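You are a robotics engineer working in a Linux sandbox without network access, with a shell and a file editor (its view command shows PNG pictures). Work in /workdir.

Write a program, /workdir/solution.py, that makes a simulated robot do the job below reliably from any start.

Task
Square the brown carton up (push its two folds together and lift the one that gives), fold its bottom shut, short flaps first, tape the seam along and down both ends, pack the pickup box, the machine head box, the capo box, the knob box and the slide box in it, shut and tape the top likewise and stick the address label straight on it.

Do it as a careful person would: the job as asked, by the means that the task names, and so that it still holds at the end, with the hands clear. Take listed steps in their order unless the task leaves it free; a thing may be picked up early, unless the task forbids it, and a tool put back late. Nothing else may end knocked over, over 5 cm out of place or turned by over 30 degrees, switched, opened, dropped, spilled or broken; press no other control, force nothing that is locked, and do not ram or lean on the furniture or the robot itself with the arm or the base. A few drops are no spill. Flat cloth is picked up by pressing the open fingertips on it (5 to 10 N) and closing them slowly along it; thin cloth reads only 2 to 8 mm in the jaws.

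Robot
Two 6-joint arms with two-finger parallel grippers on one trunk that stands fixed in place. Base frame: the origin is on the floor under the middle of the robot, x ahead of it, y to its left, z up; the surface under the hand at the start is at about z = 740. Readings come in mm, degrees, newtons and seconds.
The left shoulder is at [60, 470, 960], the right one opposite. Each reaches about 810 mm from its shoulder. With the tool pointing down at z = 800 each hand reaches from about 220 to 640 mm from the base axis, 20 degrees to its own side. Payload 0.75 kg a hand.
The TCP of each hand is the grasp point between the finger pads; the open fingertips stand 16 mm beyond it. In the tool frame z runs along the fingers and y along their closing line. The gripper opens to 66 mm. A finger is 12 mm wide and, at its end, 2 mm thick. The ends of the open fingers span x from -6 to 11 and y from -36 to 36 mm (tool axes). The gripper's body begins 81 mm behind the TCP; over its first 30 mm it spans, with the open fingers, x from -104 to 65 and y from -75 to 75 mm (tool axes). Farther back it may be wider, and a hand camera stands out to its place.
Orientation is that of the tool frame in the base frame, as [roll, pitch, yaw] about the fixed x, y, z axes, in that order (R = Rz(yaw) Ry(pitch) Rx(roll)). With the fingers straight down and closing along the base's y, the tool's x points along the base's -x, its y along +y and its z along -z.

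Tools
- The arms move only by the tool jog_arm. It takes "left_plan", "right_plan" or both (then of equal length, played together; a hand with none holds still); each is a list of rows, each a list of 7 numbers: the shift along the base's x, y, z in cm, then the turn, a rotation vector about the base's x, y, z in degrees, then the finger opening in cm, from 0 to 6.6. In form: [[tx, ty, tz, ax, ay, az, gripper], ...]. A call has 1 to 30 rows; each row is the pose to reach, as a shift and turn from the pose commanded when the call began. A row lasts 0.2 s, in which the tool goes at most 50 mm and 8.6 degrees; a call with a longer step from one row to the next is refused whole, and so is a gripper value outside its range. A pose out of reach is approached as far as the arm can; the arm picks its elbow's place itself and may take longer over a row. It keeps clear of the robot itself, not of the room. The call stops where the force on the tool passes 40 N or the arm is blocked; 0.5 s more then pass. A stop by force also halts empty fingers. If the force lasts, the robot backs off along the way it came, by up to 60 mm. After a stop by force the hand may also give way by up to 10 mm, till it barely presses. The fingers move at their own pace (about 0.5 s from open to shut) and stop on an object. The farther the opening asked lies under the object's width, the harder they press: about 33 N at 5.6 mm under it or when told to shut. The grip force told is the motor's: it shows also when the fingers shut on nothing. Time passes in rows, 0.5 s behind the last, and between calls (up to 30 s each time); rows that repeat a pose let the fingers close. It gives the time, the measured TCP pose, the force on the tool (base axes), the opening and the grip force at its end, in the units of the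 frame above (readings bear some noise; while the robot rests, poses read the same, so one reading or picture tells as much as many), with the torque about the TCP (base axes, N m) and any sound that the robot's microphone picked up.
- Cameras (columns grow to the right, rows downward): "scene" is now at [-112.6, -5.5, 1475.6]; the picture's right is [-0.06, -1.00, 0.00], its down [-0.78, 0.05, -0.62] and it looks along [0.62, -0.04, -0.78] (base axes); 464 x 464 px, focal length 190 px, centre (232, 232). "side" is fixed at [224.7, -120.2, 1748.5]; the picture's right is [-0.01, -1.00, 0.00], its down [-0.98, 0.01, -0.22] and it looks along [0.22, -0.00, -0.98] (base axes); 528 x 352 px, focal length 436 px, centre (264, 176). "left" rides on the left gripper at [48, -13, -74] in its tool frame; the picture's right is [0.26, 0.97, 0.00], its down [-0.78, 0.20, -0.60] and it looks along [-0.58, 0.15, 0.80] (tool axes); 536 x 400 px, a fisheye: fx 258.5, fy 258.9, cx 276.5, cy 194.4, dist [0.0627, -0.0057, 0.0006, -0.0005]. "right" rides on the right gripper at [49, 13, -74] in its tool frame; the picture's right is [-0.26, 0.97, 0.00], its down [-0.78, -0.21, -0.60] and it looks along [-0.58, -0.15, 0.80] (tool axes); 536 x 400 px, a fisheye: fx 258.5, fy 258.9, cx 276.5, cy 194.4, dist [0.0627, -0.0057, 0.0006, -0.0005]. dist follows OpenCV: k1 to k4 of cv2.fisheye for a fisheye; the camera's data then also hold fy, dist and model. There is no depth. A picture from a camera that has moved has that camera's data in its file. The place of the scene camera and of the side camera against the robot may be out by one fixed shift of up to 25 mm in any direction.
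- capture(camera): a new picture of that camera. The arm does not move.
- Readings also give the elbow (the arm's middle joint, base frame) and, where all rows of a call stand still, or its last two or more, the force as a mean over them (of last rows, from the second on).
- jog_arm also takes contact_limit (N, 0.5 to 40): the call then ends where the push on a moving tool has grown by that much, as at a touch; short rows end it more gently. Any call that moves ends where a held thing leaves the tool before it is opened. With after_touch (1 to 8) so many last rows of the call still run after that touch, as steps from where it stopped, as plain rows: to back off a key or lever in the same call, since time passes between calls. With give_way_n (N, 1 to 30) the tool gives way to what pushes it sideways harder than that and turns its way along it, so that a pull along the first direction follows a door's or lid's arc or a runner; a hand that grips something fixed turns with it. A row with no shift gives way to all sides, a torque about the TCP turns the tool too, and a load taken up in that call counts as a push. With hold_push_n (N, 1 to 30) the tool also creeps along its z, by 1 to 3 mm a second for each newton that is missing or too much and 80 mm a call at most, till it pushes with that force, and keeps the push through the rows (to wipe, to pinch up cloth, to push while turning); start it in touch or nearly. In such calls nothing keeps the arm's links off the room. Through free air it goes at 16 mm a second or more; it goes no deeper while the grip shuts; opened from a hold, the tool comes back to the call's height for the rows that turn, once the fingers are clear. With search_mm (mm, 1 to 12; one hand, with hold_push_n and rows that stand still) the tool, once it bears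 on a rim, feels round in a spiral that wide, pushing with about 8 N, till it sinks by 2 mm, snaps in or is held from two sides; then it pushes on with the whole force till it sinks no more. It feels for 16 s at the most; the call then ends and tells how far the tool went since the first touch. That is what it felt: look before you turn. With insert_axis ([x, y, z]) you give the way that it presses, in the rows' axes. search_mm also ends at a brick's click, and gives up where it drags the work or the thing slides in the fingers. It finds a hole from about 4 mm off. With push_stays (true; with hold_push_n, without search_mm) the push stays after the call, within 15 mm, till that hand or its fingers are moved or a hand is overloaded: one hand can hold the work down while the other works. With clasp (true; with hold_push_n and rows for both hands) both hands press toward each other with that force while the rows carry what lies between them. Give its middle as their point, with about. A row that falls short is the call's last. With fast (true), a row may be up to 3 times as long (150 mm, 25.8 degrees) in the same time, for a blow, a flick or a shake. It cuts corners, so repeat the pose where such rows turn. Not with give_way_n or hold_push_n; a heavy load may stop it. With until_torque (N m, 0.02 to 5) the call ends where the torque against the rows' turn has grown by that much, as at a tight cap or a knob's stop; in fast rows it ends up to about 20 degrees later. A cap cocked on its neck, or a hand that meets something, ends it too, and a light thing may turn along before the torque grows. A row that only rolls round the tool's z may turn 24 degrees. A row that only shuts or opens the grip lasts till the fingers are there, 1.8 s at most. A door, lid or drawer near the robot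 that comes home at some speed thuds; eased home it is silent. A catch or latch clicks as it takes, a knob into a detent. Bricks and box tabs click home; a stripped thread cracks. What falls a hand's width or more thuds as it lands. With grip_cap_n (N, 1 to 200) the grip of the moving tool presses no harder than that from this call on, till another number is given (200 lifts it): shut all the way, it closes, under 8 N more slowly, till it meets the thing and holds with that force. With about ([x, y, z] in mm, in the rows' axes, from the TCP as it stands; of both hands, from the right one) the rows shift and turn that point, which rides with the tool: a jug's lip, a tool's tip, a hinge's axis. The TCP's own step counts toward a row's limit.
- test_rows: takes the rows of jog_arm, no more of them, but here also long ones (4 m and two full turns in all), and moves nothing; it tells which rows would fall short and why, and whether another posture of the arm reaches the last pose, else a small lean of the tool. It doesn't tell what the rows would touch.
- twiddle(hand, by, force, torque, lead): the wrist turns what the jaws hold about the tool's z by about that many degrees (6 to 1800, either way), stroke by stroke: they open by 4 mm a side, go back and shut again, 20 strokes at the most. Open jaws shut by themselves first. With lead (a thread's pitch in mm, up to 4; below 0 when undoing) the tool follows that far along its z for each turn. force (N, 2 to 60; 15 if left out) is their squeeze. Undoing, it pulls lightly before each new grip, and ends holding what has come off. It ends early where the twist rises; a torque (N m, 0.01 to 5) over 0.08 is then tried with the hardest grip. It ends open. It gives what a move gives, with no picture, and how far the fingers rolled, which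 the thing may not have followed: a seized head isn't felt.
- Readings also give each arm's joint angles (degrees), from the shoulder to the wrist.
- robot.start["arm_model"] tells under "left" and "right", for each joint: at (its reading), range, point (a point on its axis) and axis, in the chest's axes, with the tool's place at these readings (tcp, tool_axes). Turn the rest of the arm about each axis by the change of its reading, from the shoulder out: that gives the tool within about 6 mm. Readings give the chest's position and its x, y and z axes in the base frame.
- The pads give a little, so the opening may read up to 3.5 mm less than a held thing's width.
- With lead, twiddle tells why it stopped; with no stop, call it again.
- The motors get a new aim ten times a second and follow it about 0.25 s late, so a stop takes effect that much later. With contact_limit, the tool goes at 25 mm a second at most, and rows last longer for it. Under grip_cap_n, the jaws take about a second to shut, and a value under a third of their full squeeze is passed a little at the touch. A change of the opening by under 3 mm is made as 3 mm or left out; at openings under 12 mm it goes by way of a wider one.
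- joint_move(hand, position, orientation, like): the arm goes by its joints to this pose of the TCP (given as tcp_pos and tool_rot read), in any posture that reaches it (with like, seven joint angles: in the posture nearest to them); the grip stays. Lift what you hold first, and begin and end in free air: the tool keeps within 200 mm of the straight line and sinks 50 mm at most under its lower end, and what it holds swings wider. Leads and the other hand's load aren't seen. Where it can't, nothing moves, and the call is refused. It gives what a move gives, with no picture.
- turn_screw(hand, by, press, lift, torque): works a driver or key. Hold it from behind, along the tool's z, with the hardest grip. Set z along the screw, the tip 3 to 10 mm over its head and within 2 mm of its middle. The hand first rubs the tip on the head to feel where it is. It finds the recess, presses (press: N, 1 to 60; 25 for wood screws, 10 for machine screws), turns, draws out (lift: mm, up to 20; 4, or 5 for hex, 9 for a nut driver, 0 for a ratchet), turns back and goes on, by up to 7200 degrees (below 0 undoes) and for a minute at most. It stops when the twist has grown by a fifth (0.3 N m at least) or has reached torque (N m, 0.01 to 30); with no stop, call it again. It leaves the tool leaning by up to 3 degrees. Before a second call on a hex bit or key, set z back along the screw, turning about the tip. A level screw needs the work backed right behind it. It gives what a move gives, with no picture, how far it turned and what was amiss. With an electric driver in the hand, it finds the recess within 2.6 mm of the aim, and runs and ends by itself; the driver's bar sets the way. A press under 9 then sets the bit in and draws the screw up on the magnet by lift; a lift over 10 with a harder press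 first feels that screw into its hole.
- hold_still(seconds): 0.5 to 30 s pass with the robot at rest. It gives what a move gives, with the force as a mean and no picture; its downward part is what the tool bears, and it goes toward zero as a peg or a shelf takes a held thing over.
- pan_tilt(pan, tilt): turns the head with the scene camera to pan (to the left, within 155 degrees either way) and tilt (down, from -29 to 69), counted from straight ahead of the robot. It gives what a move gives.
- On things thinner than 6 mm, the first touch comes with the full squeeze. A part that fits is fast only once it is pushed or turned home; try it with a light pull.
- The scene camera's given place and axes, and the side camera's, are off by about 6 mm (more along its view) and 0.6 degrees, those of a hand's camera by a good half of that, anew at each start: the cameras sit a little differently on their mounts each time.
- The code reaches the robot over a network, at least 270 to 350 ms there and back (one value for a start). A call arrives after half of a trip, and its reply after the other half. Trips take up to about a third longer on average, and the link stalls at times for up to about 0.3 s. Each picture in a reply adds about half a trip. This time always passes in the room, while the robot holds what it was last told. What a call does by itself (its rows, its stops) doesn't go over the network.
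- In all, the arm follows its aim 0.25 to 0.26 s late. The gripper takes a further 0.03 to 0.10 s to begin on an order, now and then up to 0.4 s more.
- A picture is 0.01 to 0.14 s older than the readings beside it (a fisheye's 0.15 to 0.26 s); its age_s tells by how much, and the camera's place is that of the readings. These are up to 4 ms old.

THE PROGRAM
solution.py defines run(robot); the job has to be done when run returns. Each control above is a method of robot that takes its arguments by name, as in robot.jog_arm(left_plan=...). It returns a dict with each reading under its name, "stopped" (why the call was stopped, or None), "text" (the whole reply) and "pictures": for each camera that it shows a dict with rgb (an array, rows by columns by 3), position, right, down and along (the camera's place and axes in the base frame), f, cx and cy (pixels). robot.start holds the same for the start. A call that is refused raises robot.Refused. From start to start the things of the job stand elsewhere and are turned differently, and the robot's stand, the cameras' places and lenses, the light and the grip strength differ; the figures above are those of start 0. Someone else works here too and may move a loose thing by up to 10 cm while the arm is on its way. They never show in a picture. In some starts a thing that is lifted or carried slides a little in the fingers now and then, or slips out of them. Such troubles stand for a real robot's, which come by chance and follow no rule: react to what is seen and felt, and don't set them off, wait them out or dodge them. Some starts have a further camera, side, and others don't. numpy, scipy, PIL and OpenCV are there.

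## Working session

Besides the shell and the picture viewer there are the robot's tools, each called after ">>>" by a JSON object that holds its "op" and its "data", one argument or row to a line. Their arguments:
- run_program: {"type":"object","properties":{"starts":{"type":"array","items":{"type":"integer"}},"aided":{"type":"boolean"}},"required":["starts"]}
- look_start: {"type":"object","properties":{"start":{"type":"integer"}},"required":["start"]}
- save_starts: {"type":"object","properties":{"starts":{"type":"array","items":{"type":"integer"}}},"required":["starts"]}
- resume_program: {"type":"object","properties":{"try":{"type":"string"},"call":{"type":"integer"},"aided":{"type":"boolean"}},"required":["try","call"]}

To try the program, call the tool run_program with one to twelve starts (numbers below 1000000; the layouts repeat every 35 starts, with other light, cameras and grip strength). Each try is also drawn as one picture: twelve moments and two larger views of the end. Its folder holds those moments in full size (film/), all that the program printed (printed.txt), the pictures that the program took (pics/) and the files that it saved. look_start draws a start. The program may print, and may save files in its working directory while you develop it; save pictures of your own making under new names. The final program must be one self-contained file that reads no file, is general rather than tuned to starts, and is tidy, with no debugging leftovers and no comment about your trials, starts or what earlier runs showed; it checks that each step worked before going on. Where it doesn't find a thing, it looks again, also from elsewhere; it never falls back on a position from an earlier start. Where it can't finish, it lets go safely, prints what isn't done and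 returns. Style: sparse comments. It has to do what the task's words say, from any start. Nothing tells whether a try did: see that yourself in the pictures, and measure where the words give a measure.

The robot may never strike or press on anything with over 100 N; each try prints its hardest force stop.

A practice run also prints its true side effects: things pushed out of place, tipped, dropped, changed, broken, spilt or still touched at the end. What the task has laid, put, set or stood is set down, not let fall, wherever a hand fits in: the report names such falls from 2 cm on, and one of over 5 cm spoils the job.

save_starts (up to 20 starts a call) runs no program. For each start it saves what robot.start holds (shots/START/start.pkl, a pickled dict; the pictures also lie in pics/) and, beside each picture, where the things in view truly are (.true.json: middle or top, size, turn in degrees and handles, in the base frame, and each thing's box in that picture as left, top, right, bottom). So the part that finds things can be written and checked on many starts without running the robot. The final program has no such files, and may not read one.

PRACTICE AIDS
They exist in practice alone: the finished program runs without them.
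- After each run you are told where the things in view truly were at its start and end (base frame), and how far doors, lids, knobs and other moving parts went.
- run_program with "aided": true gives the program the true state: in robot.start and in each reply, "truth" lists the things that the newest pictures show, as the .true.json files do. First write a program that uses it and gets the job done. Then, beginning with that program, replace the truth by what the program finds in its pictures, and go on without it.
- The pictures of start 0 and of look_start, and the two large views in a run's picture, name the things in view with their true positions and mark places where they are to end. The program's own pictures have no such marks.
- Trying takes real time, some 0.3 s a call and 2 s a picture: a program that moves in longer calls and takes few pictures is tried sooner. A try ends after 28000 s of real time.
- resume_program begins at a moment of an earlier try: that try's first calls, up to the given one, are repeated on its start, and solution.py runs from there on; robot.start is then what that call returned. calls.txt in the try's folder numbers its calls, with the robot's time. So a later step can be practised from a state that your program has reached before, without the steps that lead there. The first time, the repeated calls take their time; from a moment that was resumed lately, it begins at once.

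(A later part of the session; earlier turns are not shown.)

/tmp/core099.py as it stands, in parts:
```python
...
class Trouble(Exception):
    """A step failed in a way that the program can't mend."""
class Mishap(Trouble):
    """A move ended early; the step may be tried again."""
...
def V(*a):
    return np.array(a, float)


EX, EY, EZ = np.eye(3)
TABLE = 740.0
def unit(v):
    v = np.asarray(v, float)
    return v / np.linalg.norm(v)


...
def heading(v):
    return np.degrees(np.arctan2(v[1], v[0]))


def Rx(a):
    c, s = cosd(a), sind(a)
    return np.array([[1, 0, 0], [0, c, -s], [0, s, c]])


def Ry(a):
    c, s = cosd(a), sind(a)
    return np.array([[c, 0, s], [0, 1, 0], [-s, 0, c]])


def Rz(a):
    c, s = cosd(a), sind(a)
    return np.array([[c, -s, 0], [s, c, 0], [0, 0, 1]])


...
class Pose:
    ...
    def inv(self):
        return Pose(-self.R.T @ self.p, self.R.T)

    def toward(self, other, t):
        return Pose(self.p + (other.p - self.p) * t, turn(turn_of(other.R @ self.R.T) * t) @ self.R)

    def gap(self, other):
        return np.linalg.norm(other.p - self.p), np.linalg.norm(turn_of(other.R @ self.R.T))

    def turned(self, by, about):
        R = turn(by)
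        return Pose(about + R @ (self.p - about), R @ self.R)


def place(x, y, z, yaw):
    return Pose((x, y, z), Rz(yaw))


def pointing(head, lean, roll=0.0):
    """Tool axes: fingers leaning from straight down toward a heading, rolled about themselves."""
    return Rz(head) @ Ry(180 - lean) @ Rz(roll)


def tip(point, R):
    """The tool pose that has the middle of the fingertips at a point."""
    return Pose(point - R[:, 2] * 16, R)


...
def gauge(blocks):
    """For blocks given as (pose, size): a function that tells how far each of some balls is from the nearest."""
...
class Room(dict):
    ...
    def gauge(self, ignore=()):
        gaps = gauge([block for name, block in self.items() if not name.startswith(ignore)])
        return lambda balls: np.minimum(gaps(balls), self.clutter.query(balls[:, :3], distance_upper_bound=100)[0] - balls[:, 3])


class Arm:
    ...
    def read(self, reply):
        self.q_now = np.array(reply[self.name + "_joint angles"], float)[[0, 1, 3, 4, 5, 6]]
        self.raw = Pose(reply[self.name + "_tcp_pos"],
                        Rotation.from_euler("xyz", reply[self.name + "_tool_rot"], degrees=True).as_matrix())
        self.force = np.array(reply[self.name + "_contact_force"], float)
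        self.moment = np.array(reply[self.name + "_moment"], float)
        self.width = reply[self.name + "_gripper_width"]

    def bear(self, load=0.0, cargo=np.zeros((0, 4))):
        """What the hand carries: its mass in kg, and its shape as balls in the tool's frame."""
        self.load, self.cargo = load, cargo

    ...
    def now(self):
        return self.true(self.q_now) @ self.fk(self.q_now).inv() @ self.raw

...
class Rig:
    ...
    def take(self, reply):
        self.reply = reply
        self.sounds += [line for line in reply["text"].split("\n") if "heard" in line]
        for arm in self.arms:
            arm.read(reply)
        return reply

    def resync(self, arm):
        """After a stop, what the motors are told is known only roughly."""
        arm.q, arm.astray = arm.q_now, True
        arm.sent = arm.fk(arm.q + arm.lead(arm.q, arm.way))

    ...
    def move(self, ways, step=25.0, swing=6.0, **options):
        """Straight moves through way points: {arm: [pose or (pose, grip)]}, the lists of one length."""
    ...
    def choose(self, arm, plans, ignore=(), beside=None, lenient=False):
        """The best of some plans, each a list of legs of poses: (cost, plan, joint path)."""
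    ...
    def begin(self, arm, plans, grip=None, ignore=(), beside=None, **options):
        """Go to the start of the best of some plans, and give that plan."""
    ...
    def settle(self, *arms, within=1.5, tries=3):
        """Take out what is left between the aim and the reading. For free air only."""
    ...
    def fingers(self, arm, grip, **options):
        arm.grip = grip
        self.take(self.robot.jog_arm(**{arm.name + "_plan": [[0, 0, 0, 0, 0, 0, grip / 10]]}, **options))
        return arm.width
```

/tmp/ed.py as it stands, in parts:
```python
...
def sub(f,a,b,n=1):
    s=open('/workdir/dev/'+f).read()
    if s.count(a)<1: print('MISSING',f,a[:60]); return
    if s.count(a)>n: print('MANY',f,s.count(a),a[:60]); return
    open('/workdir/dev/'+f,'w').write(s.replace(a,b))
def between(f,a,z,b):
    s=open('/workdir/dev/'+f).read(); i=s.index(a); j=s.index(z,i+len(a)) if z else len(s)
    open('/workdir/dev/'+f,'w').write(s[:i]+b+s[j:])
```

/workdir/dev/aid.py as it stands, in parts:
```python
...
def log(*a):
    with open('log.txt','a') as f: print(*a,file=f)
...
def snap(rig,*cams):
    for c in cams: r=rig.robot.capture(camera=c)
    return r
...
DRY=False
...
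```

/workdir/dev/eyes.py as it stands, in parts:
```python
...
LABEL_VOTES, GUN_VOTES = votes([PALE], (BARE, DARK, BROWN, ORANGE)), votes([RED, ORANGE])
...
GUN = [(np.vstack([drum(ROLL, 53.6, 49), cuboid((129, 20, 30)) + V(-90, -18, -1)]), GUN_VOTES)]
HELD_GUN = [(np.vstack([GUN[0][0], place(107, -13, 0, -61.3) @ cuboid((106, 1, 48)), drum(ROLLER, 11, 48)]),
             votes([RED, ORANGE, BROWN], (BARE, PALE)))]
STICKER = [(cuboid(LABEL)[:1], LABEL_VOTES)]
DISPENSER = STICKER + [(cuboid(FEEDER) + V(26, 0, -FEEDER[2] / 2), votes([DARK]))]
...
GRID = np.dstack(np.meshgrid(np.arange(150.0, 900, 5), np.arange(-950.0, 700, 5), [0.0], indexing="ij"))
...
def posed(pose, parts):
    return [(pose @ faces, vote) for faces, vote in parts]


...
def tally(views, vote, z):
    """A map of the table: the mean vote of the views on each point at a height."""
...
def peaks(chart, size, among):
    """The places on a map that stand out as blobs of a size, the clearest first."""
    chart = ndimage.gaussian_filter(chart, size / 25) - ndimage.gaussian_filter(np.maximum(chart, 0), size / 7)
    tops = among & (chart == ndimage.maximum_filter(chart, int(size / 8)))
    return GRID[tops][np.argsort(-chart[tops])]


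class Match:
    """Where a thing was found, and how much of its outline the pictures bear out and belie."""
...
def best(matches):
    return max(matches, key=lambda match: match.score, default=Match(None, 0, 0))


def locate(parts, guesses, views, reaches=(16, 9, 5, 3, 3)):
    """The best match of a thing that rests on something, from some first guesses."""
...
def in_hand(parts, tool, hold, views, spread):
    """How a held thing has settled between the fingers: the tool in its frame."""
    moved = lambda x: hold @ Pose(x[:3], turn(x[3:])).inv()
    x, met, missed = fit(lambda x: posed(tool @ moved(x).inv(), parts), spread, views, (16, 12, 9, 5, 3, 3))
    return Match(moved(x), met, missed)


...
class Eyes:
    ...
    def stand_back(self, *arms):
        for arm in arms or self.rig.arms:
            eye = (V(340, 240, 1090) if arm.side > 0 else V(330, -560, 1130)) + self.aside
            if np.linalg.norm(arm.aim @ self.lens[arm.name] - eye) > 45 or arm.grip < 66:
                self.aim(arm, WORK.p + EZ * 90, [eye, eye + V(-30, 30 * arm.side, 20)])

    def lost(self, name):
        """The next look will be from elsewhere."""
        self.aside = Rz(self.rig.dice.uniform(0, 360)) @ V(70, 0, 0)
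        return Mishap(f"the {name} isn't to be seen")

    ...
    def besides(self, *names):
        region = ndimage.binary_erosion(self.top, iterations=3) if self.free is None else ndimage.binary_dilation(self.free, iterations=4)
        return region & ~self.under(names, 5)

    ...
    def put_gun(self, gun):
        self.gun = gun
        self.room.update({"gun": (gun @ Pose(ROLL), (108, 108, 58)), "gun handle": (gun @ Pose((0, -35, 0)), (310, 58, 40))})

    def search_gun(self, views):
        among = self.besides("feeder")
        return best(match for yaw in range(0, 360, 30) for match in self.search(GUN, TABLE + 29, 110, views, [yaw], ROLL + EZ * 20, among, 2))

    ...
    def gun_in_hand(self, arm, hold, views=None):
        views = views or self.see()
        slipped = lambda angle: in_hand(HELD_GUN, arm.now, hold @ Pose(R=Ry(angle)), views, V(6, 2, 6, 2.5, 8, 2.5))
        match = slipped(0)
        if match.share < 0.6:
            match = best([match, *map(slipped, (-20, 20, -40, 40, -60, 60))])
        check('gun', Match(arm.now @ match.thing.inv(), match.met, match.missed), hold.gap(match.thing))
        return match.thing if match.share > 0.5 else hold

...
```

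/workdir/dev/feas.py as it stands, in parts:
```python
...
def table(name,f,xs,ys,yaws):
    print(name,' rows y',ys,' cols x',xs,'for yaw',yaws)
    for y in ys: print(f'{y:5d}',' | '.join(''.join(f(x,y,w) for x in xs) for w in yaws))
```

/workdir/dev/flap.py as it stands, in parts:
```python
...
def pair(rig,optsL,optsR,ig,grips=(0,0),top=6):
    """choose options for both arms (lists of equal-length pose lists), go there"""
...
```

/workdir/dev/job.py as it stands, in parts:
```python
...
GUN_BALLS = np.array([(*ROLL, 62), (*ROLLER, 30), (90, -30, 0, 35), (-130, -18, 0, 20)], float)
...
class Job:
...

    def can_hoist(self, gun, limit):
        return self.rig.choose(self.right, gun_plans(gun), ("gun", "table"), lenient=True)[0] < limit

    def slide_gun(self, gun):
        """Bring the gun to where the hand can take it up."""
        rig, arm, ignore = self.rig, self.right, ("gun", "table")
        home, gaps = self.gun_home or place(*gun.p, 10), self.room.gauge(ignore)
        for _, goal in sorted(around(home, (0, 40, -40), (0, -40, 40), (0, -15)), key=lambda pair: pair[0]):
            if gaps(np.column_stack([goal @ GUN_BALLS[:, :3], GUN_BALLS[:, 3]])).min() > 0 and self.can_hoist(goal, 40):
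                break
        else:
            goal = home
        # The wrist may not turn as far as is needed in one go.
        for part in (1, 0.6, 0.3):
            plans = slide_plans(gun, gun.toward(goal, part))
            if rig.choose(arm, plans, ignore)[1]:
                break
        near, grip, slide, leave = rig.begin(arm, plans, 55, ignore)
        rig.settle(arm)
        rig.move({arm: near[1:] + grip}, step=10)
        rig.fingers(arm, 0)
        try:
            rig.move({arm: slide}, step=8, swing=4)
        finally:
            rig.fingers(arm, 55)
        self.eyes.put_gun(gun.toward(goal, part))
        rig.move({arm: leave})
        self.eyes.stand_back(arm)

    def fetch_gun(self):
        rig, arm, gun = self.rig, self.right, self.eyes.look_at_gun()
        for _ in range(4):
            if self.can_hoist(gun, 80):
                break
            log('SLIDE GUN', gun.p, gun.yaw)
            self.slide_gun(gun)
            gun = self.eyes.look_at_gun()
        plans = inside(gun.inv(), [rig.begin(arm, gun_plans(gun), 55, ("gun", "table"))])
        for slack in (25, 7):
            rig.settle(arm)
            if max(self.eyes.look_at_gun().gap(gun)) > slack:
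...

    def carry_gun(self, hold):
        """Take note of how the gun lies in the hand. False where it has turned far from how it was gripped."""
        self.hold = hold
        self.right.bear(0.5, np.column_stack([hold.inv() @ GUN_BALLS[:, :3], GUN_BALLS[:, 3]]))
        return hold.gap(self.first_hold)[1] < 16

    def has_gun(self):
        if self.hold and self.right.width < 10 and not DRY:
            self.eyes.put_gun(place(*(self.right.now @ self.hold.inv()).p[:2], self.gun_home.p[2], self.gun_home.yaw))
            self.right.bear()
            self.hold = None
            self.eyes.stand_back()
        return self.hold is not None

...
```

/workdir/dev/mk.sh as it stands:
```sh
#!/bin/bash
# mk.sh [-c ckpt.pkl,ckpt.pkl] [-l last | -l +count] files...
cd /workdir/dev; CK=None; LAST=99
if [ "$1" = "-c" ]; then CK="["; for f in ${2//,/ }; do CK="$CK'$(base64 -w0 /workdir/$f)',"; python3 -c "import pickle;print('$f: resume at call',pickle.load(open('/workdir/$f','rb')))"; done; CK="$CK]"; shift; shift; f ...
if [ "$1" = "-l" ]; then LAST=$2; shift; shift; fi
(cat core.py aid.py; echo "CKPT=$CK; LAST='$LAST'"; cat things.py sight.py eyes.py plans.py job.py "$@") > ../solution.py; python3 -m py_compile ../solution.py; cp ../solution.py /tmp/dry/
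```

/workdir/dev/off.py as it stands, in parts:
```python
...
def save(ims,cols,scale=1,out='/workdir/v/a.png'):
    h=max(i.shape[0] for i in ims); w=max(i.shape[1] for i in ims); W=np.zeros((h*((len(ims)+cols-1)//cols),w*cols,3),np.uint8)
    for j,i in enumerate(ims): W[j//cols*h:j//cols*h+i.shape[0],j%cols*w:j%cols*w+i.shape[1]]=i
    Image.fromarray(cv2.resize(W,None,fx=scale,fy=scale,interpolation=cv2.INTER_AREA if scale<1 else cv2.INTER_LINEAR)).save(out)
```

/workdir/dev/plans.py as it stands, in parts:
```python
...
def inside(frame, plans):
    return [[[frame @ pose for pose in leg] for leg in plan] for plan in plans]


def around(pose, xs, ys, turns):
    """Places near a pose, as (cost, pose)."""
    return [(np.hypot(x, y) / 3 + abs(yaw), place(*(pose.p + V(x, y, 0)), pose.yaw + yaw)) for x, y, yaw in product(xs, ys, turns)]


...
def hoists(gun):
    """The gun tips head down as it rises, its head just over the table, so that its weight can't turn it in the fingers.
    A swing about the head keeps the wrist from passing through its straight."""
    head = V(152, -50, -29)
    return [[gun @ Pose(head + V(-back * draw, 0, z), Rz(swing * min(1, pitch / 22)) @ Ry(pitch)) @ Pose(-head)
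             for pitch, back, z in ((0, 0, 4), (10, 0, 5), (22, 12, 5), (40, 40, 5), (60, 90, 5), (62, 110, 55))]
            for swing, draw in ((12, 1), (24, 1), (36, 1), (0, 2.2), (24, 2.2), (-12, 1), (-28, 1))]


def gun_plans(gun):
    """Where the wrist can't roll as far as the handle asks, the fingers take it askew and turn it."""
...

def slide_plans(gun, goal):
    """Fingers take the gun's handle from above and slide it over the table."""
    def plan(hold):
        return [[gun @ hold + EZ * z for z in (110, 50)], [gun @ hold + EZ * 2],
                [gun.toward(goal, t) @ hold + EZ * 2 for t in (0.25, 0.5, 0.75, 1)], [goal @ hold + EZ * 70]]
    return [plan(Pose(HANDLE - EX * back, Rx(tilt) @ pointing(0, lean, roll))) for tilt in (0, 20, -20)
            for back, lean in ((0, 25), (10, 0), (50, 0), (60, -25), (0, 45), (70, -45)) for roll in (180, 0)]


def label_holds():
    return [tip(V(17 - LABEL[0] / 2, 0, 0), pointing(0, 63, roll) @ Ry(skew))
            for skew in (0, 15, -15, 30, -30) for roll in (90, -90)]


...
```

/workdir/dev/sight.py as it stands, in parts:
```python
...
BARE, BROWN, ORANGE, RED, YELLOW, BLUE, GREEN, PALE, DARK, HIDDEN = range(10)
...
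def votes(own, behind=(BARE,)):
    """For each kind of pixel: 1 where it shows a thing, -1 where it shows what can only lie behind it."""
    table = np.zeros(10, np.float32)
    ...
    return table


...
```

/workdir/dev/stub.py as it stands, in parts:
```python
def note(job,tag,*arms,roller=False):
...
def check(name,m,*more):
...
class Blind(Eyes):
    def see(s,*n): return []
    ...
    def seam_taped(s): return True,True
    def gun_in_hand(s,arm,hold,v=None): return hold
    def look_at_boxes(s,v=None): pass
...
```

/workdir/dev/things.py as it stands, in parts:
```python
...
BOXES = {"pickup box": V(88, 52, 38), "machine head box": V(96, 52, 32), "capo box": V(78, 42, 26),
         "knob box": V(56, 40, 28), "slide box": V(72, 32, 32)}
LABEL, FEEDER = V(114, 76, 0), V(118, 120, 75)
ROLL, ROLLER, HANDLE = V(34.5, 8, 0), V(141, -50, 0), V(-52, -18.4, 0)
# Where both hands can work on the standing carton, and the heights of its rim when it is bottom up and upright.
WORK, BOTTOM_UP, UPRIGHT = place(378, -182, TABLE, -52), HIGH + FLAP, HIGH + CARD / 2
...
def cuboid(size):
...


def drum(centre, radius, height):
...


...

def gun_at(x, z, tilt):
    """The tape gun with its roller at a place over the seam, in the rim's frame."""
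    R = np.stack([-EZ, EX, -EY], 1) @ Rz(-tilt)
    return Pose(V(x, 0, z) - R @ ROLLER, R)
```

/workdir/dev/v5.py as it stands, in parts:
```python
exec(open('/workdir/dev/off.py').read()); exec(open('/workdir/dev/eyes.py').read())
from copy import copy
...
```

View /workdir/v/a.png

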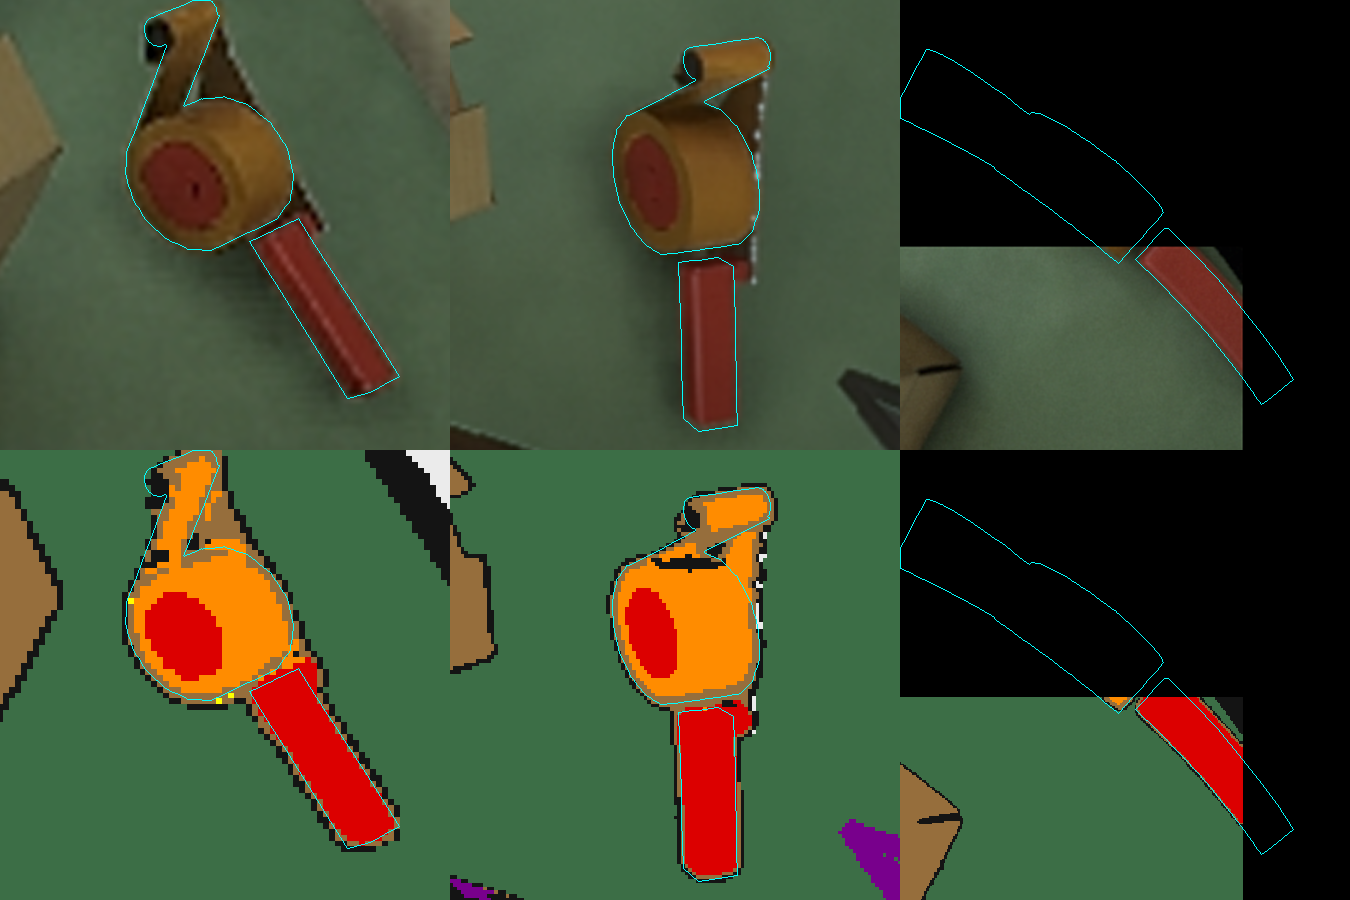

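```bash
cd /workdir/dev; cat > /tmp/e.py <<'E'
exec(open('/tmp/ed.py').read())
sub('eyes.py','''STICKER = [(''','''# The gun rests on its side; after a fall, it may stand on either edge or lie on its other side.
GUN_RESTS = (Pose(), Pose(EZ * 20, Ry(-20.5) @ Rx(-90)), Pose(EZ * 16, Ry(-6) @ Rx(90)), Pose(EZ * -4, Rx(180)))
STICKER = [(''')
sub('eyes.py','HELD_GUN = [(np.vstack([GUN[0][0], place(107, -13, 0, -61.3) @ cuboid((106, 1, 48)), drum(ROLLER, 11, 48)]),\n             votes','WHOLE_GUN = [(np.vstack([GUN[0][0], place(107, -13, 0, -61.3) @ cuboid((106, 1, 48)), drum(ROLLER, 11, 48)]),\n              votes')
sub('eyes.py','in_hand(HELD_GUN','in_hand(WHOLE_GUN')
between('eyes.py','    def search_gun(','    def gun_in_hand(','''    def search_gun(self, views, parts=GUN, rest=Pose()):
        roll, among = rest @ ROLL + EZ * 20, self.besides("feeder", *BOXES) & (GRID[..., 1] < 100)
        spots = peaks(tally(views, GUN_VOTES, TABLE + 29 + roll[2]), 110, self.top & among)[:2]
        match = best(locate(posed(rest, parts), [place(*spot[:2], TABLE + 29, yaw) @ Pose(-roll * V(1, 1, 0))], views)
                     for spot in spots for yaw in range(0, 360, 30))
        return Match(match.thing and match.thing @ rest, match.met, match.missed)

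    def look_at_gun(self):
        views = self.see(*self.fixed, "right")
        match = locate(GUN, [self.gun], views)
        if match.share < 0.75 or match.met < 15 or self.gun.R[2, 2] < 0.9 or match.thing.gap(self.gun)[0] > 20:
            match = best(self.search_gun(views, WHOLE_GUN, rest) for rest in GUN_RESTS)
        check('gun', match, match.thing and match.thing.R[2])
        if match.share < 0.5 or match.met < 15:
            raise self.lost("tape gun")
        self.put_gun(match.thing)
        return self.gun

''')
sub('plans.py','''def label_holds():''','''def topple_plans(gun):
    """Shut fingers push the top of a gun that stands on its edge, so that it lies on its side again."""
    def plan(head, lean, roll):
        at = lambda aside, z: tip(gun @ (ROLL + EZ * aside) + EZ * z, pointing(head, lean, roll))
        return [[at(52, 130), at(52, 38)], [at(-30, 38)], [at(-30, 120)]]
    return [plan(head, lean, roll) for lean in (10, 25, 40) for head in (0, -40, 40) for roll in (0, 90, -90)]


def flip_plans(home, hold):
    """The hand, now under the gun, brings it head down to the table and slips out backward."""
    def plan(pose):
        tool = pose @ hold
        return [[tool + EZ * 40, tool], [tool - unit(tool.R[:, 2] * V(1, 1, 0)) * 120]]
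    return [plan(place(*(home @ GUN_HEAD + V(x, y, 5)), yaw) @ Pose(R=Ry(pitch)) @ Pose(-GUN_HEAD))
            for pitch in (48, 60) for x, y in ((40, 0), (90, 0), (90, -60), (130, 0)) for yaw in (0, -20, 20)]


def label_holds():''')
sub('plans.py','''    head = V(152, -50, -29)
    return [[gun @ Pose(head + V(-back * draw, 0, z), Rz(swing * min(1, pitch / 22)) @ Ry(pitch)) @ Pose(-head)''','''    return [[gun @ Pose(GUN_HEAD + V(-back * draw, 0, z), Rz(swing * min(1, pitch / 22)) @ Ry(pitch)) @ Pose(-GUN_HEAD)''')
sub('things.py','ROLL, ROLLER, HANDLE = V(34.5, 8, 0), V(141, -50, 0), V(-52, -18.4, 0)','ROLL, ROLLER, HANDLE, GUN_HEAD = V(34.5, 8, 0), V(141, -50, 0), V(-52, -18.4, 0), V(152, -50, -29)')
between('job.py','    def can_hoist(','    def carry_gun(','''    def can_hoist(self, gun, limit):
        return self.rig.choose(self.right, gun_plans(gun), ("gun", "table"), lenient=True)[0] < limit

    def slide_gun(self, gun):
        """Bring the gun to where the hand can take it up."""
        rig, arm, ignore = self.rig, self.right, ("gun", "table")
        home, gaps = self.gun_home or place(*gun.p, 10), self.room.gauge(ignore)
        goals = (goal for _, goal in sorted(around(home, (0, 40, -40), (0, -40, 40), (0, -15)), key=lambda pair: pair[0])
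                 if gaps(np.column_stack([goal @ GUN_BALLS[:, :3], GUN_BALLS[:, 3]])).min() > 0 and self.can_hoist(goal, 40))
        goal = next(goals, home)
        # The wrist may not turn as far as is needed in one go.
        plans = [slide_plans(gun, gun.toward(goal, part)) for part in (1, 0.6, 0.3)]
        near, grip, slide, leave = rig.begin(arm, next((some for some in plans if rig.choose(arm, some, ignore)[1]), plans[-1]), 55, ignore)
        rig.settle(arm)
        rig.move({arm: near[1:] + grip}, step=10)
        rig.fingers(arm, 0)
        with suppress(Mishap):
            rig.move({arm: slide}, step=8, swing=4)
        rig.fingers(arm, 55)
        self.eyes.put_gun(goal)
        rig.move({arm: leave})

    def ready_gun(self):
        """Look at the gun, and set it right if it has fallen or lies out of the hand's reach."""
        rig, arm = self.rig, self.right
        for _ in range(7):
            gun = self.eyes.look_at_gun()
            if abs(gun.R[2, 2]) < 0.5:
                log('TOPPLE GUN')
                near, push, leave = rig.begin(arm, topple_plans(gun), 0, ("gun", "table"))
                rig.move({arm: near[1:] + push + leave}, step=8)
            elif not self.can_hoist(side_up(gun), 80):
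                log('SLIDE GUN')
                self.slide_gun(side_up(gun))
            elif gun.R[2, 2] < 0:
                log('FLIP GUN')
                self.flip_gun(gun)
            else:
                return gun
            self.eyes.stand_back(arm)
        raise Trouble("the tape gun can't be set right")

    def flip_gun(self, gun):
        rig, arm = self.rig, self.right
        lift = self.grip_gun(gun)
        hold = self.eyes.gun.inv() @ arm.now
        self.bear_gun(hold)
        try:
            rig.move({arm: lift}, step=10, swing=4)
            down, leave = rig.begin(arm, flip_plans(self.gun_home or side_up(gun), hold), None, ("table",))
            rig.move({arm: down[1]}, step=6)
        finally:
            arm.bear()
            rig.fingers(arm, 66)
        rig.move({arm: leave}, step=8)

    def grip_gun(self, gun):
        """Grip the handle. Gives the way up."""
        rig, arm = self.rig, self.right
        plans = inside(gun.inv(), [rig.begin(arm, gun_plans(side_up(gun)), 55, ("gun", "table"))])
        for slack in (25, 7):
            rig.settle(arm)
            if max(self.eyes.look_at_gun().gap(gun)) > slack:
                raise Mishap("the tape gun has moved")
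            gun = self.eyes.gun
            near, grip, lift = inside(gun, plans)[0]
            rig.move({arm: near[1] if slack > 10 else grip}, step=10)
        if not 15 < rig.fingers(arm, 0) < 45 and not DRY:
            rig.fingers(arm, 55)
            raise Mishap("the tape gun isn't gripped")
        note(self, 'gun gripped', arm)
        del self.room["gun"], self.room["gun handle"]
        self.eyes.gun = gun.turned(EZ * (heading(grip[0].R[:, 2]) - gun.yaw), arm.now.p)
        return lift

    def fetch_gun(self):
        lift = self.grip_gun(self.ready_gun())
        self.first_hold, self.gun_home = self.eyes.gun.inv() @ self.right.now, self.gun_home or self.eyes.gun
        self.carry_gun(self.first_hold)
        self.rig.move({self.right: lift}, step=10, swing=4)
        note(self, 'hoisted', self.right)

    def bear_gun(self, hold):
        self.right.bear(0.5, np.column_stack([hold.inv() @ GUN_BALLS[:, :3], GUN_BALLS[:, 3]]))

''')
sub('job.py','''        self.right.bear(0.5, np.column_stack([hold.inv() @ GUN_BALLS[:, :3], GUN_BALLS[:, 3]]))
        return hold.gap''','''        self.bear_gun(hold)
        return hold.gap''')
sub('things.py','''def gun_at(''','''def side_up(gun):
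    """A gun that lies on its proper side and has its handle where this one has."""
    return gun if gun.R[2, 2] > 0 else gun @ Pose(2 * EY * HANDLE, Rx(180))


def gun_at(''')
E
python3 /tmp/e.py; grep -n HELD_GUN *.py | cut -c1-60 | head; cat > x1.py <<'E'

_restore=restore
def restore(robot):
    job=_restore(robot); rig=job.rig
    rig.take(robot.start)
    for a in rig.arms:
        a.grip=66 if a.width>20 else 0; rig.resync(a)
    job.gun_home=job.eyes.gun; job.eyes.stand_back()
    gun=job.ready_gun()
    log('FLIP TEST')
    job.flip_gun2(gun)
    job.eyes.stand_back()
    return job
def flip2(self,gun):
    global GUN_HEAD
    rig, arm = self.rig, self.right
    lift = self.grip_gun(gun)
    hold = self.eyes.gun.inv() @ arm.now
    self.bear_gun(hold)
    rig.move({arm: lift}, step=10, swing=4)
    F=Pose(2 * EY * HANDLE, Rx(180))
    down, leave = rig.begin(arm, flip_plans(self.gun_home, F@hold), None, ("table",))
    rig.move({arm: down[1]}, step=6)
    arm.bear()
    rig.fingers(arm, 66)
    snap(rig,'right','scene')
    rig.move({arm: leave}, step=8)
Job.flip_gun2=flip2
E
bash mk.sh -c runs/099_start21/ck_5.pkl -l +1 stub.py x1.py; sed -n 1,3p ../runs/101_start21/calls.txt;  tail -46 ../runs/101_start21/calls.txt | head -8
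```

```text
runs/099_start21/ck_5.pkl: resume at call 430
1 4.1 s jog_arm
2 8.5 s jog_arm
3 8.8 s capture
445 786.0 s jog_arm
446 788.6 s jog_arm
447 792.2 s jog_arm
448 793.2 s joint_move
449 793.5 s capture
450 794.1 s capture
451 794.6 s capture
452 799.6 s jog_arm
```

>>> {"op": "resume_program", "data": {
  "try": "099_start21",
  "call": 446,
  "aided": true
}}

```text
start 21: the program crashed; ended at 879 s after 33 calls; force stops 0; side effects: none; picture: runs/102_start21/film.png
truly, at the start (base frame, mm): brown carton middle [349.0, -101.0, 742.0], turned -87.0 degrees; pickup box middle [286.0, 120.0, 759.0], turned -81.0 degrees; brown carton inside top [305.0, -103.0, 823.0], turned -87.0 degrees; machine head box middle [482.0, 318.0, 756.0], turned 170.0 degrees; capo box middle [396.0, 110.0, 753.0], turned -8.0 degrees; knob box middle [569.0, -86.0, 754.0], turned -155.0 degrees; slide box middle [375.0, 219.0, 756.0], turned 117.0 degrees; address label middle [576.0, 178.0, 815.0], turned -106.0 degrees; brown carton left wall middle [347.0, -61.0, 748.0], turned to 2.0 degrees (shut 90.0, open 0.0); brown carton left bottom flap middle [260.0, -65.0, 748.0], turned to 0.0 degrees (shut 90.0, open 0.0); brown carton left top flap middle [434.0, -56.0, 748.0], turned to 0.0 degrees (shut 90.0, open 0.0); brown carton front bottom flap middle [258.0, -106.0, 742.0], turned to 0.0 degrees (shut 90.0, open 0.0); brown carton front top flap middle [440.0, -96.0, 742.0], turned to 0.0 degrees (shut 90.0, open 0.0); brown carton back wall middle [358.0, -260.0, 751.0], turned to 178.0 degrees (shut 90.0, open 0.0); brown carton back bottom flap middle [266.0, -265.0, 751.0], turned to 0.0 degrees (shut 90.0, open 0.0); brown carton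 back top flap middle [449.0, -256.0, 751.0], turned to 0.0 degrees (shut 90.0, open 0.0)
truly, at the end (base frame, mm): brown carton middle [309.0, -235.0, 871.0], turned -54.0 degrees; pickup box middle [503.0, 306.0, 759.0], turned -30.0 degrees; brown carton inside top [375.0, -187.0, 916.0], turned -54.0 degrees; machine head box middle [323.0, 294.0, 756.0], turned -150.0 degrees; capo box middle [338.0, 384.0, 753.0], turned -31.0 degrees; knob box middle [264.0, 354.0, 754.0], turned -151.0 degrees; slide box middle [413.0, 339.0, 756.0], turned 0.0 degrees; address label middle [576.0, 178.0, 815.0], turned -106.0 degrees; brown carton right bottom flap middle [426.0, -255.0, 919.0], turned to 88.7 degrees (shut 90.0, open 0.0); brown carton front bottom flap middle [335.0, -216.0, 947.0], turned to 52.9 degrees (shut 90.0, open 0.0); brown carton left wall middle [306.0, -90.0, 871.0], turned to 87.6 degrees (shut 90.0, open 0.0); brown carton left bottom flap middle [328.0, -124.0, 919.0], turned to 88.8 degrees (shut 90.0, open 0.0); brown carton right wall middle [448.0, -288.0, 871.0], turned to 87.6 degrees (shut 90.0, open 0.0); brown carton back bottom flap middle [422.0, -161.0, 951.0], turned to 45.5 degrees (shut 90.0, open 0.0); brown carton back wall middle [445.0, -144.0, 871.0], turned to 92.4 degrees (shut 90.0, open 0.0); brown carton left top flap middle [306.0, -90.0, 784.0], turned to 0.0 degrees (shut 90.0, open 0.0)
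truly, parts that move: brown carton left wall turns from 90 (shut) to 0 (open) degrees: 2 at the start, 2 to 87.6 on the way, 87.6 at the end; brown carton left bottom flap turns from 90 (shut) to 0 (open) degrees: 0 at the start, 0 to 88.8 on the way, 88.8 at the end; brown carton left top flap turns from 90 (shut) to 0 (open) degrees: 0 at the start, 0 to 0 on the way, 0 at the end; brown carton front bottom flap turns from 90 (shut) to 0 (open) degrees: 0 at the start, 0 to 52.9 on the way, 52.9 at the end; brown carton front top flap turns from 90 (shut) to 0 (open) degrees: 0 at the start, 0 to 1.4 on the way, 1.4 at the end; brown carton back wall turns from 90 (shut) to 0 (open) degrees: 178 at the start, 92.4 to 178 on the way, 92.4 at the end; brown carton back bottom flap turns from 90 (shut) to 0 (open) degrees: 0 at the start, 0 to 45.5 on the way, 45.5 at the end; brown carton back top flap turns from 90 (shut) to 0 (open) degrees: 0 at the start, 0 to 0 on the way, 0 at the end
Traceback (most recent call last):
  File "solution.py", line 2692, in run
    job=restore(robot) if CKPT else Job(robot)
        ~~~~~~~^^^^^^^
  File "solution.py", line 2711, in restore
    gun=job.ready_gun()
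  File "solution.py", line 2352, in ready_gun
    near, push, leave = rig.begin(arm, topple_plans(gun), 0, ("gun", "table"))
                        ~~~~~~~~~^^^^^^^^^^^^^^^^^^^^^^^^^^^^^^^^^^^^^^^^^^^^^
  File "solution.py", line 526, in begin
    raise Awkward(f"the {arm.name} arm can't work at {np.round(plans[0][-1][-1].p)}")
<run_path>.Awkward: the right arm can't work at [ 322. -793.  929.]
```

```bash
cd /workdir/runs; r=$(ls -d 1* | tail -1); echo $r; cat $r/log.txt | /tmp/f 200 | grep -v "^tape" | head -60
```

```text
102_start21
RESYNC right True [ 3.4 0.4 11.7]
 see gun #435 74/64 [ 312.5 -566.7 789. ] 21 err[5.5 0.3 5. ] 1.4 [ 0.4 -0.9 0. ]
TOPPLE GUN
begin ready_gun right 1.3 [1] 27 [ -9.4 -18.6 133.7 1.4 57.8 76.3]
 see gun #442 62/37 [ 319. -602.3 789. ] -7 err[1. 9.7 5. ] -7.3 [ 0.4 -0.9 0. ]
TOPPLE GUN
begin ready_gun right 1.4 [0] 27 [-18.4 -9.9 125.5 3.2 57.7 -23.7]
 see gun #449 55/19 [ 319.5 -660.2 789. ] -9 err[7.5 7.8 6. ] -9.2 [ 0.4 -0.9 0. ]
TOPPLE GUN
begin ready_gun right 1.3 [5] 27 [-24.1 -5.7 121. -3.9 57.8 -75.8]
 see gun #456 38/18 [ 310.9 -708.5 789. ] -23 [ 0.4 -0.9 0. ]
TOPPLE GUN
begin ready_gun right 34.2 [14] 27 [-32.3 -8.4 127.6 -6.1 38.8 -81.9]
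 see gun #463 20/14 [ 297. -756. 789.] -12 [ 0.4 -0.9 0. ]
TOPPLE GUN
begin ready_gun right inf None 27 None
WHY wall-32 wall-34 wall-45 follow4/13 follow10/13 wall-52 wall-61 wall-67 wall-79 wall-82 wall-86 wall-90 wall-92 wall-93 wall-106 wall-111 wall-121 wall-124 wall-125 wall-137
```

View /workdir/runs/102_start21/film.png

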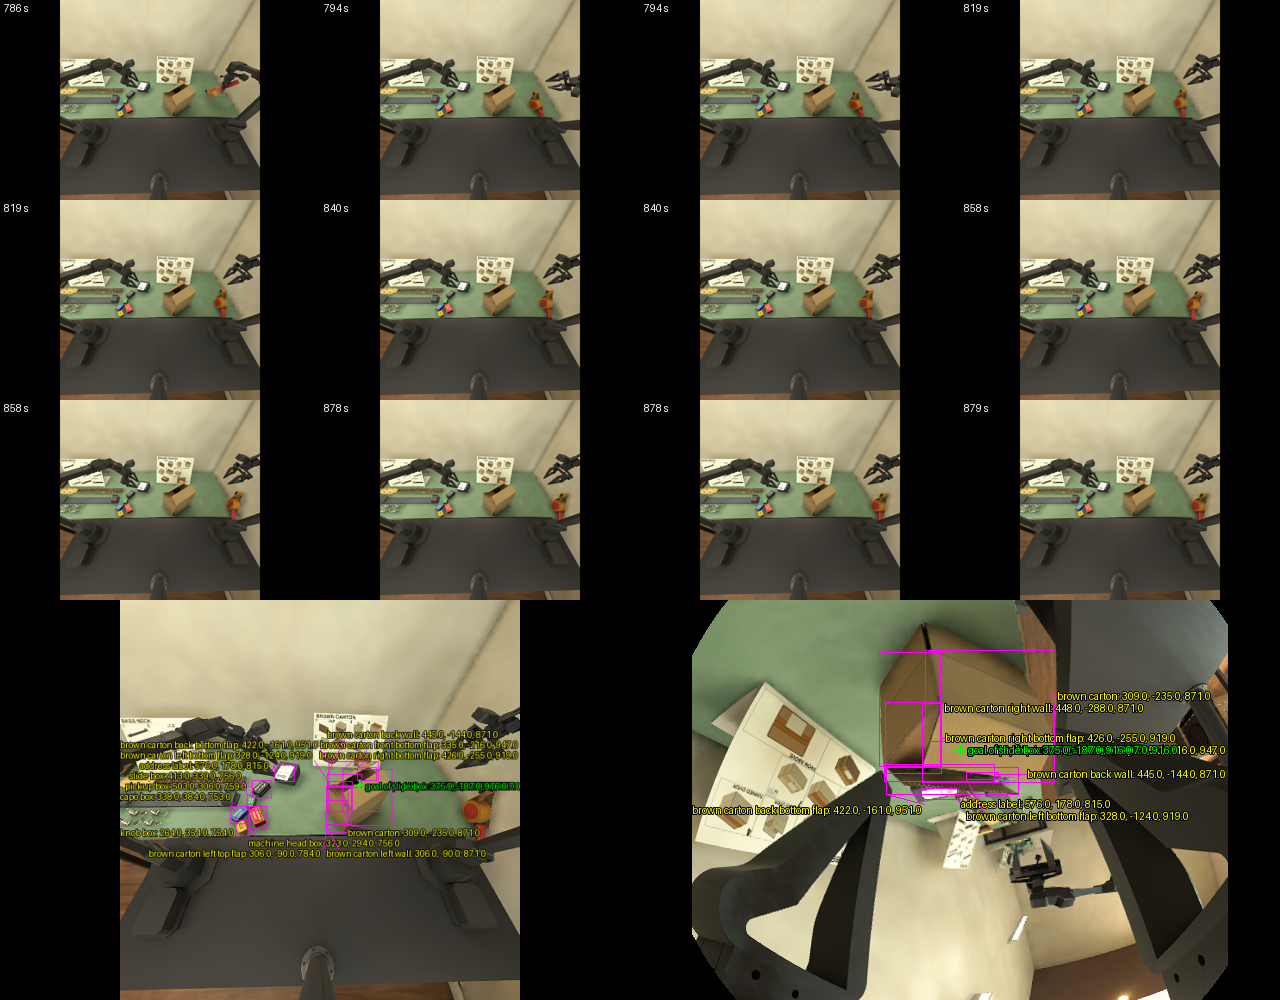

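```bash
cd /workdir/dev; cat > /tmp/e.py <<'E'
exec(open('/tmp/ed.py').read())
s=open('/workdir/dev/eyes.py').read(); i=s.index('# The gun rests on its side'); j=s.index('STICKER = [('); R=s[i:j]; open('/workdir/dev/eyes.py','w').write(s[:i]+s[j:])
sub('things.py','# Where both hands can work',R+'# Where both hands can work')
between('things.py','def side_up(','def gun_at(','''def gun_shape():
    """The roll and the handle; the tape on its way, and the roller."""
    return (np.vstack([drum(ROLL, 53.6, 49), cuboid((129, 20, 30)) + V(-90, -18, -1)]),
            np.vstack([place(107, -13, 0, -61.3) @ cuboid((106, 1, 48)), drum(ROLLER, 11, 48)]))


''')
between('eyes.py','GUN = [(np','STICKER = [(','''GUN = [(gun_shape()[0], GUN_VOTES)]
WHOLE_GUN = [(np.vstack(gun_shape()), votes([RED, ORANGE, BROWN], (BARE, PALE)))]
''')
between('plans.py','def slide_plans(','def label_holds(','''def shove_plans(gun, goal):
    """Fingers take the gun's handle from above, and slide or roll it over the table."""
    points = np.vstack(gun_shape())
    way = [gun.toward(goal, t) for t in (0.25, 0.5, 0.75, 1)]
    way = [pose + EZ * (TABLE + 6 - (pose @ points)[..., 2].min()) for pose in way]
    up = max((Rx(angle) for angle in range(0, 360, 90)), key=lambda R: (gun.R @ R)[2, 2])

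    def plan(hold):
        out = way[-1] @ hold @ Pose(-EZ * 55)
        return [[gun @ hold + EZ * z for z in (110, 50)], [gun @ hold + EZ * 2], [pose @ hold for pose in way], [out, out + EZ * 70]]
    return [plan(Pose(HANDLE - EX * back, up @ pointing(0, lean, roll)))
            for back, lean in ((0, 25), (10, 0), (0, 45), (50, 0), (60, -25), (70, -45)) for roll in (180, 0)]


''')
sub('plans.py','''    return [[gun @ Pose(GUN_HEAD + V(-back * draw, 0, z), Rz(swing * min(1, pitch / 22)) @ Ry(pitch)) @ Pose(-GUN_HEAD)''','''    head = V(152, -50, -29)
    return [[gun @ Pose(head + V(-back * draw, 0, z), Rz(swing * min(1, pitch / 22)) @ Ry(pitch)) @ Pose(-head)''')
sub('things.py','ROLL, ROLLER, HANDLE, GUN_HEAD = V(34.5, 8, 0), V(141, -50, 0), V(-52, -18.4, 0), V(152, -50, -29)','ROLL, ROLLER, HANDLE = V(34.5, 8, 0), V(141, -50, 0), V(-52, -18.4, 0)')
old=open('/tmp/job099.py').read(); body=old[old.index('    def fetch_gun(self):'):old.index('    def has_gun(')].replace('self.eyes.look_at_gun()\n        plans','self.ready_gun()\n        plans')
between('job.py','    def can_hoist(','    def has_gun(','''    def can_hoist(self, gun, limit):
        return self.rig.choose(self.right, gun_plans(gun), ("gun", "table"), lenient=True)[0] < limit

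    def gun_goals(self, gun):
        """Where to bring a gun that can't be taken up, the best first: over its edge, or else toward a handy place."""
        flat = place(*gun.p[:2], TABLE + 29, gun.yaw)
        if abs(gun.R[2, 2]) < 0.5:
            yield gun.toward(flat, 0.56)
        elif gun.R[2, 2] < 0:
            yield from (gun.toward(flat @ rest, 0.84) for rest in GUN_RESTS[1:3])
        gaps = self.room.gauge(("gun", "table"))
        homes = around(self.gun_home or place(*flat.p, 10), (0, 40, -40), (0, 40, -40), (0, -15))
        for _, home in sorted(homes, key=lambda pair: pair[0]):
            if (max(home.gap(flat)) > 20 and gaps(np.column_stack([home @ GUN_BALLS[:, :3], GUN_BALLS[:, 3]])).min() > 0
                    and self.can_hoist(home, 40)):
                # The wrist may not turn as far as is needed in one go.
                yield from (flat.toward(home, part) @ flat.inv() @ gun for part in (1, 0.6, 0.3))

    def ready_gun(self):
        """Look at the gun, and set it right if it has fallen over or lies where it can't be taken up."""
        rig, arm, ignore = self.rig, self.right, ("gun", "table")
        for _ in range(7):
            gun = self.eyes.look_at_gun()
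            if gun.R[2, 2] > 0.5 and self.can_hoist(gun, 80):
                return gun
            goal = next((goal for goal in self.gun_goals(gun) if rig.choose(arm, shove_plans(gun, goal), ("gun",), lenient=True)[0] < 70), None)
            log('SHOVE GUN', goal and (goal.p, round(goal.yaw), goal.R[2]))
            if goal is None:
                break
            near, grip, shove, leave = rig.begin(arm, shove_plans(gun, goal), 58, ("gun",))
            rig.settle(arm)
            rig.move({arm: near[1:] + grip}, step=10)
            rig.fingers(arm, 0)
            with suppress(Mishap):
                rig.move({arm: shove}, step=8, swing=4)
            note(self, 'shoved', arm)
            rig.fingers(arm, 52)
            self.eyes.put_gun(goal)
            rig.move({arm: leave}, step=10)
            self.eyes.stand_back(arm)
        raise Trouble("the tape gun can't be set right")

'''+body)
E
python3 /tmp/e.py; cat > x1.py <<'E'

_restore=restore
def restore(robot):
    job=_restore(robot); rig=job.rig
    rig.take(robot.start)
    for a in rig.arms:
        a.grip=66 if a.width>20 else 0; rig.resync(a)
    job.gun_home=job.eyes.gun; job.eyes.stand_back()
    gun=job.ready_gun()
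    log('FLIP TEST')
    job.flip_gun2()
    job.eyes.stand_back()
    return job
def flip2(self):
    rig, arm = self.rig, self.right
    self.fetch_gun(); home=self.gun_home
    F=Pose(2 * EY * HANDLE, Rx(180)); H=V(152,-50,-29)
    def plan(pose):
        tool = pose @ F @ self.hold
        return [[tool + EZ * 40, tool], [tool - unit(tool.R[:, 2] * V(1, 1, 0)) * 120]]
    plans=[plan(place(*(home @ H + V(x, y, 5)), yaw) @ Pose(R=Ry(pitch)) @ Pose(-H))
            for pitch in (48, 60) for x, y in ((40, 0), (90, 0), (90, -60), (130, 0)) for yaw in (0, -20, 20)]
    down, leave = rig.begin(arm, plans, None, ("table",))
    rig.move({arm: down[1]}, step=6)
    arm.bear(); self.hold=None
    rig.fingers(arm, 66)
    rig.move({arm: leave}, step=8)
Job.flip_gun2=flip2
E
bash mk.sh -c runs/099_start21/ck_5.pkl -l +1 stub.py x1.py
```

```text
runs/099_start21/ck_5.pkl: resume at call 430
```

>>> {"op": "resume_program", "data": {
  "try": "099_start21",
  "call": 446,
  "aided": true
}}

```text
start 21: the program crashed; ended at 795 s after 5 calls; force stops 0; side effects: pc gun is still touched; picture: runs/103_start21/film.png
truly, at the start (base frame, mm): brown carton middle [349.0, -101.0, 742.0], turned -87.0 degrees; pickup box middle [286.0, 120.0, 759.0], turned -81.0 degrees; brown carton inside top [305.0, -103.0, 823.0], turned -87.0 degrees; machine head box middle [482.0, 318.0, 756.0], turned 170.0 degrees; capo box middle [396.0, 110.0, 753.0], turned -8.0 degrees; knob box middle [569.0, -86.0, 754.0], turned -155.0 degrees; slide box middle [375.0, 219.0, 756.0], turned 117.0 degrees; address label middle [576.0, 178.0, 815.0], turned -106.0 degrees; brown carton left wall middle [347.0, -61.0, 748.0], turned to 2.0 degrees (shut 90.0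, open 0.0); brown carton left bottom flap middle [260.0, -65.0, 748.0], turned to 0.0 degrees (shut 90.0, open 0.0); brown carton left top flap middle [434.0, -56.0, 748.0], turned to 0.0 degrees (shut 90.0, open 0.0); brown carton front bottom flap middle [258.0, -106.0, 742.0], turned to 0.0 degrees (shut 90.0, open 0.0); brown carton front top flap middle [440.0, -96.0, 742.0], turned to 0.0 degrees (shut 90.0, open 0.0); brown carton back wall middle [358.0, -260.0, 751.0], turned to 178.0 degrees (shut 90.0, open 0.0); brown carton back bottom flap middle [266.0, -265.0, 751.0], turned to 0.0 degrees (shut 90.0, open 0.0); brown carton back top flap middle [449.0, -256.0, 751.0], turned to 0.0 degrees (shut 90.0, open 0.0)
truly, at the end (base frame, mm): brown carton middle [309.0, -235.0, 871.0], turned -54.0 degrees; pickup box middle [503.0, 306.0, 759.0], turned -30.0 degrees; brown carton inside top [375.0, -187.0, 916.0], turned -54.0 degrees; machine head box middle [323.0, 294.0, 756.0], turned -150.0 degrees; capo box middle [338.0, 384.0, 753.0], turned -31.0 degrees; knob box middle [264.0, 354.0, 754.0], turned -151.0 degrees; slide box middle [413.0, 339.0, 756.0], turned 0.0 degrees; address label middle [576.0, 178.0, 815.0], turned -106.0 degrees; red tape gun middle [329.0, -541.0, 800.0], turned 12.0 degrees; brown carton front bottom flap middle [335.0, -216.0, 947.0], turned to 52.9 degrees (shut 90.0, open 0.0); brown carton right bottom flap middle [426.0, -255.0, 919.0], turned to 88.7 degrees (shut 90.0, open 0.0); brown carton left wall middle [306.0, -90.0, 871.0], turned to 87.6 degrees (shut 90.0, open 0.0); brown carton left bottom flap middle [328.0, -124.0, 919.0], turned to 88.8 degrees (shut 90.0, open 0.0); brown carton right wall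 middle [448.0, -288.0, 871.0], turned to 87.6 degrees (shut 90.0, open 0.0); brown carton back bottom flap middle [422.0, -161.0, 951.0], turned to 45.5 degrees (shut 90.0, open 0.0); brown carton back wall middle [445.0, -144.0, 871.0], turned to 92.4 degrees (shut 90.0, open 0.0)
truly, parts that move: brown carton left wall turns from 90 (shut) to 0 (open) degrees: 2 at the start, 2 to 87.6 on the way, 87.6 at the end; brown carton left bottom flap turns from 90 (shut) to 0 (open) degrees: 0 at the start, 0 to 88.8 on the way, 88.8 at the end; brown carton left top flap turns from 90 (shut) to 0 (open) degrees: 0 at the start, 0 to 0 on the way, 0 at the end; brown carton front bottom flap turns from 90 (shut) to 0 (open) degrees: 0 at the start, 0 to 52.9 on the way, 52.9 at the end; brown carton front top flap turns from 90 (shut) to 0 (open) degrees: 0 at the start, 0 to 0 on the way, 0 at the end; brown carton back wall turns from 90 (shut) to 0 (open) degrees: 178 at the start, 92.4 to 178 on the way, 92.4 at the end; brown carton back bottom flap turns from 90 (shut) to 0 (open) degrees: 0 at the start, 0 to 45.5 on the way, 45.5 at the end; brown carton back top flap turns from 90 (shut) to 0 (open) degrees: 0 at the start, 0 to 0 on the way, 0 at the end
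Traceback (most recent call last):
  File "solution.py", line 2659, in run
    job=restore(robot) if CKPT else Job(robot)
        ~~~~~~~^^^^^^^
  File "solution.py", line 2678, in restore
    gun=job.ready_gun()
  File "solution.py", line 2334, in ready_gun
    gun = self.eyes.look_at_gun()
  File "solution.py", line 1281, in look_at_gun
    raise self.lost("tape gun")
<run_path>.Mishap: the tape gun isn't to be seen
```

```bash
cd /workdir/runs; r=$(ls -d 1* | tail -1); echo $r; cat $r/log.txt | /tmp/f 200 | grep -v "^tape" | head -60
```

```text
103_start21
RESYNC right True [ 3.3 0.3 11.5]
 see gun #435 68/75 [ 344.1 -542.5 789. ] 22 err[ 15.1 -1.5 -11. ] 10.2 [ 0.4 -0.9 0. ]
```

```bash
cd /workdir; python3 -c "
from PIL import Image
import glob
fs=sorted(glob.glob('runs/103_start21/film/*'))
print(fs); ps=sorted(glob.glob('runs/103_start21/pics/*.png')); print(ps)
W=Image.new('RGB',(1500,800))
for i,f in enumerate(ps[-3:]):
    im=Image.open(f).convert('RGB'); W.paste(im,(500*i,0))
im=Image.open(fs[0]).convert('RGB'); W.paste(im.resize((400,400)),(0,400))
W.save('v/a.png')"
```

```text
['runs/103_start21/film/00_786s.png', 'runs/103_start21/film/01_786s.png', 'runs/103_start21/film/02_786s.png', 'runs/103_start21/film/03_794s.png', 'runs/103_start21/film/04_794s.png', 'runs/103_start21/film/05_794s.png', 'runs/103_start21/film/06_794s.png', 'runs/103_start21/film/07_794s.png', 'runs/103_start21/film/08_794s.png', 'runs/103_start21/film/09_795s.png', 'runs/103_start21/film/10_795s.png', 'runs/103_start21/film/11_795s.png']
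['runs/103_start21/pics/497_scene.png', 'runs/103_start21/pics/498_side.png', 'runs/103_start21/pics/499_right.png']
```

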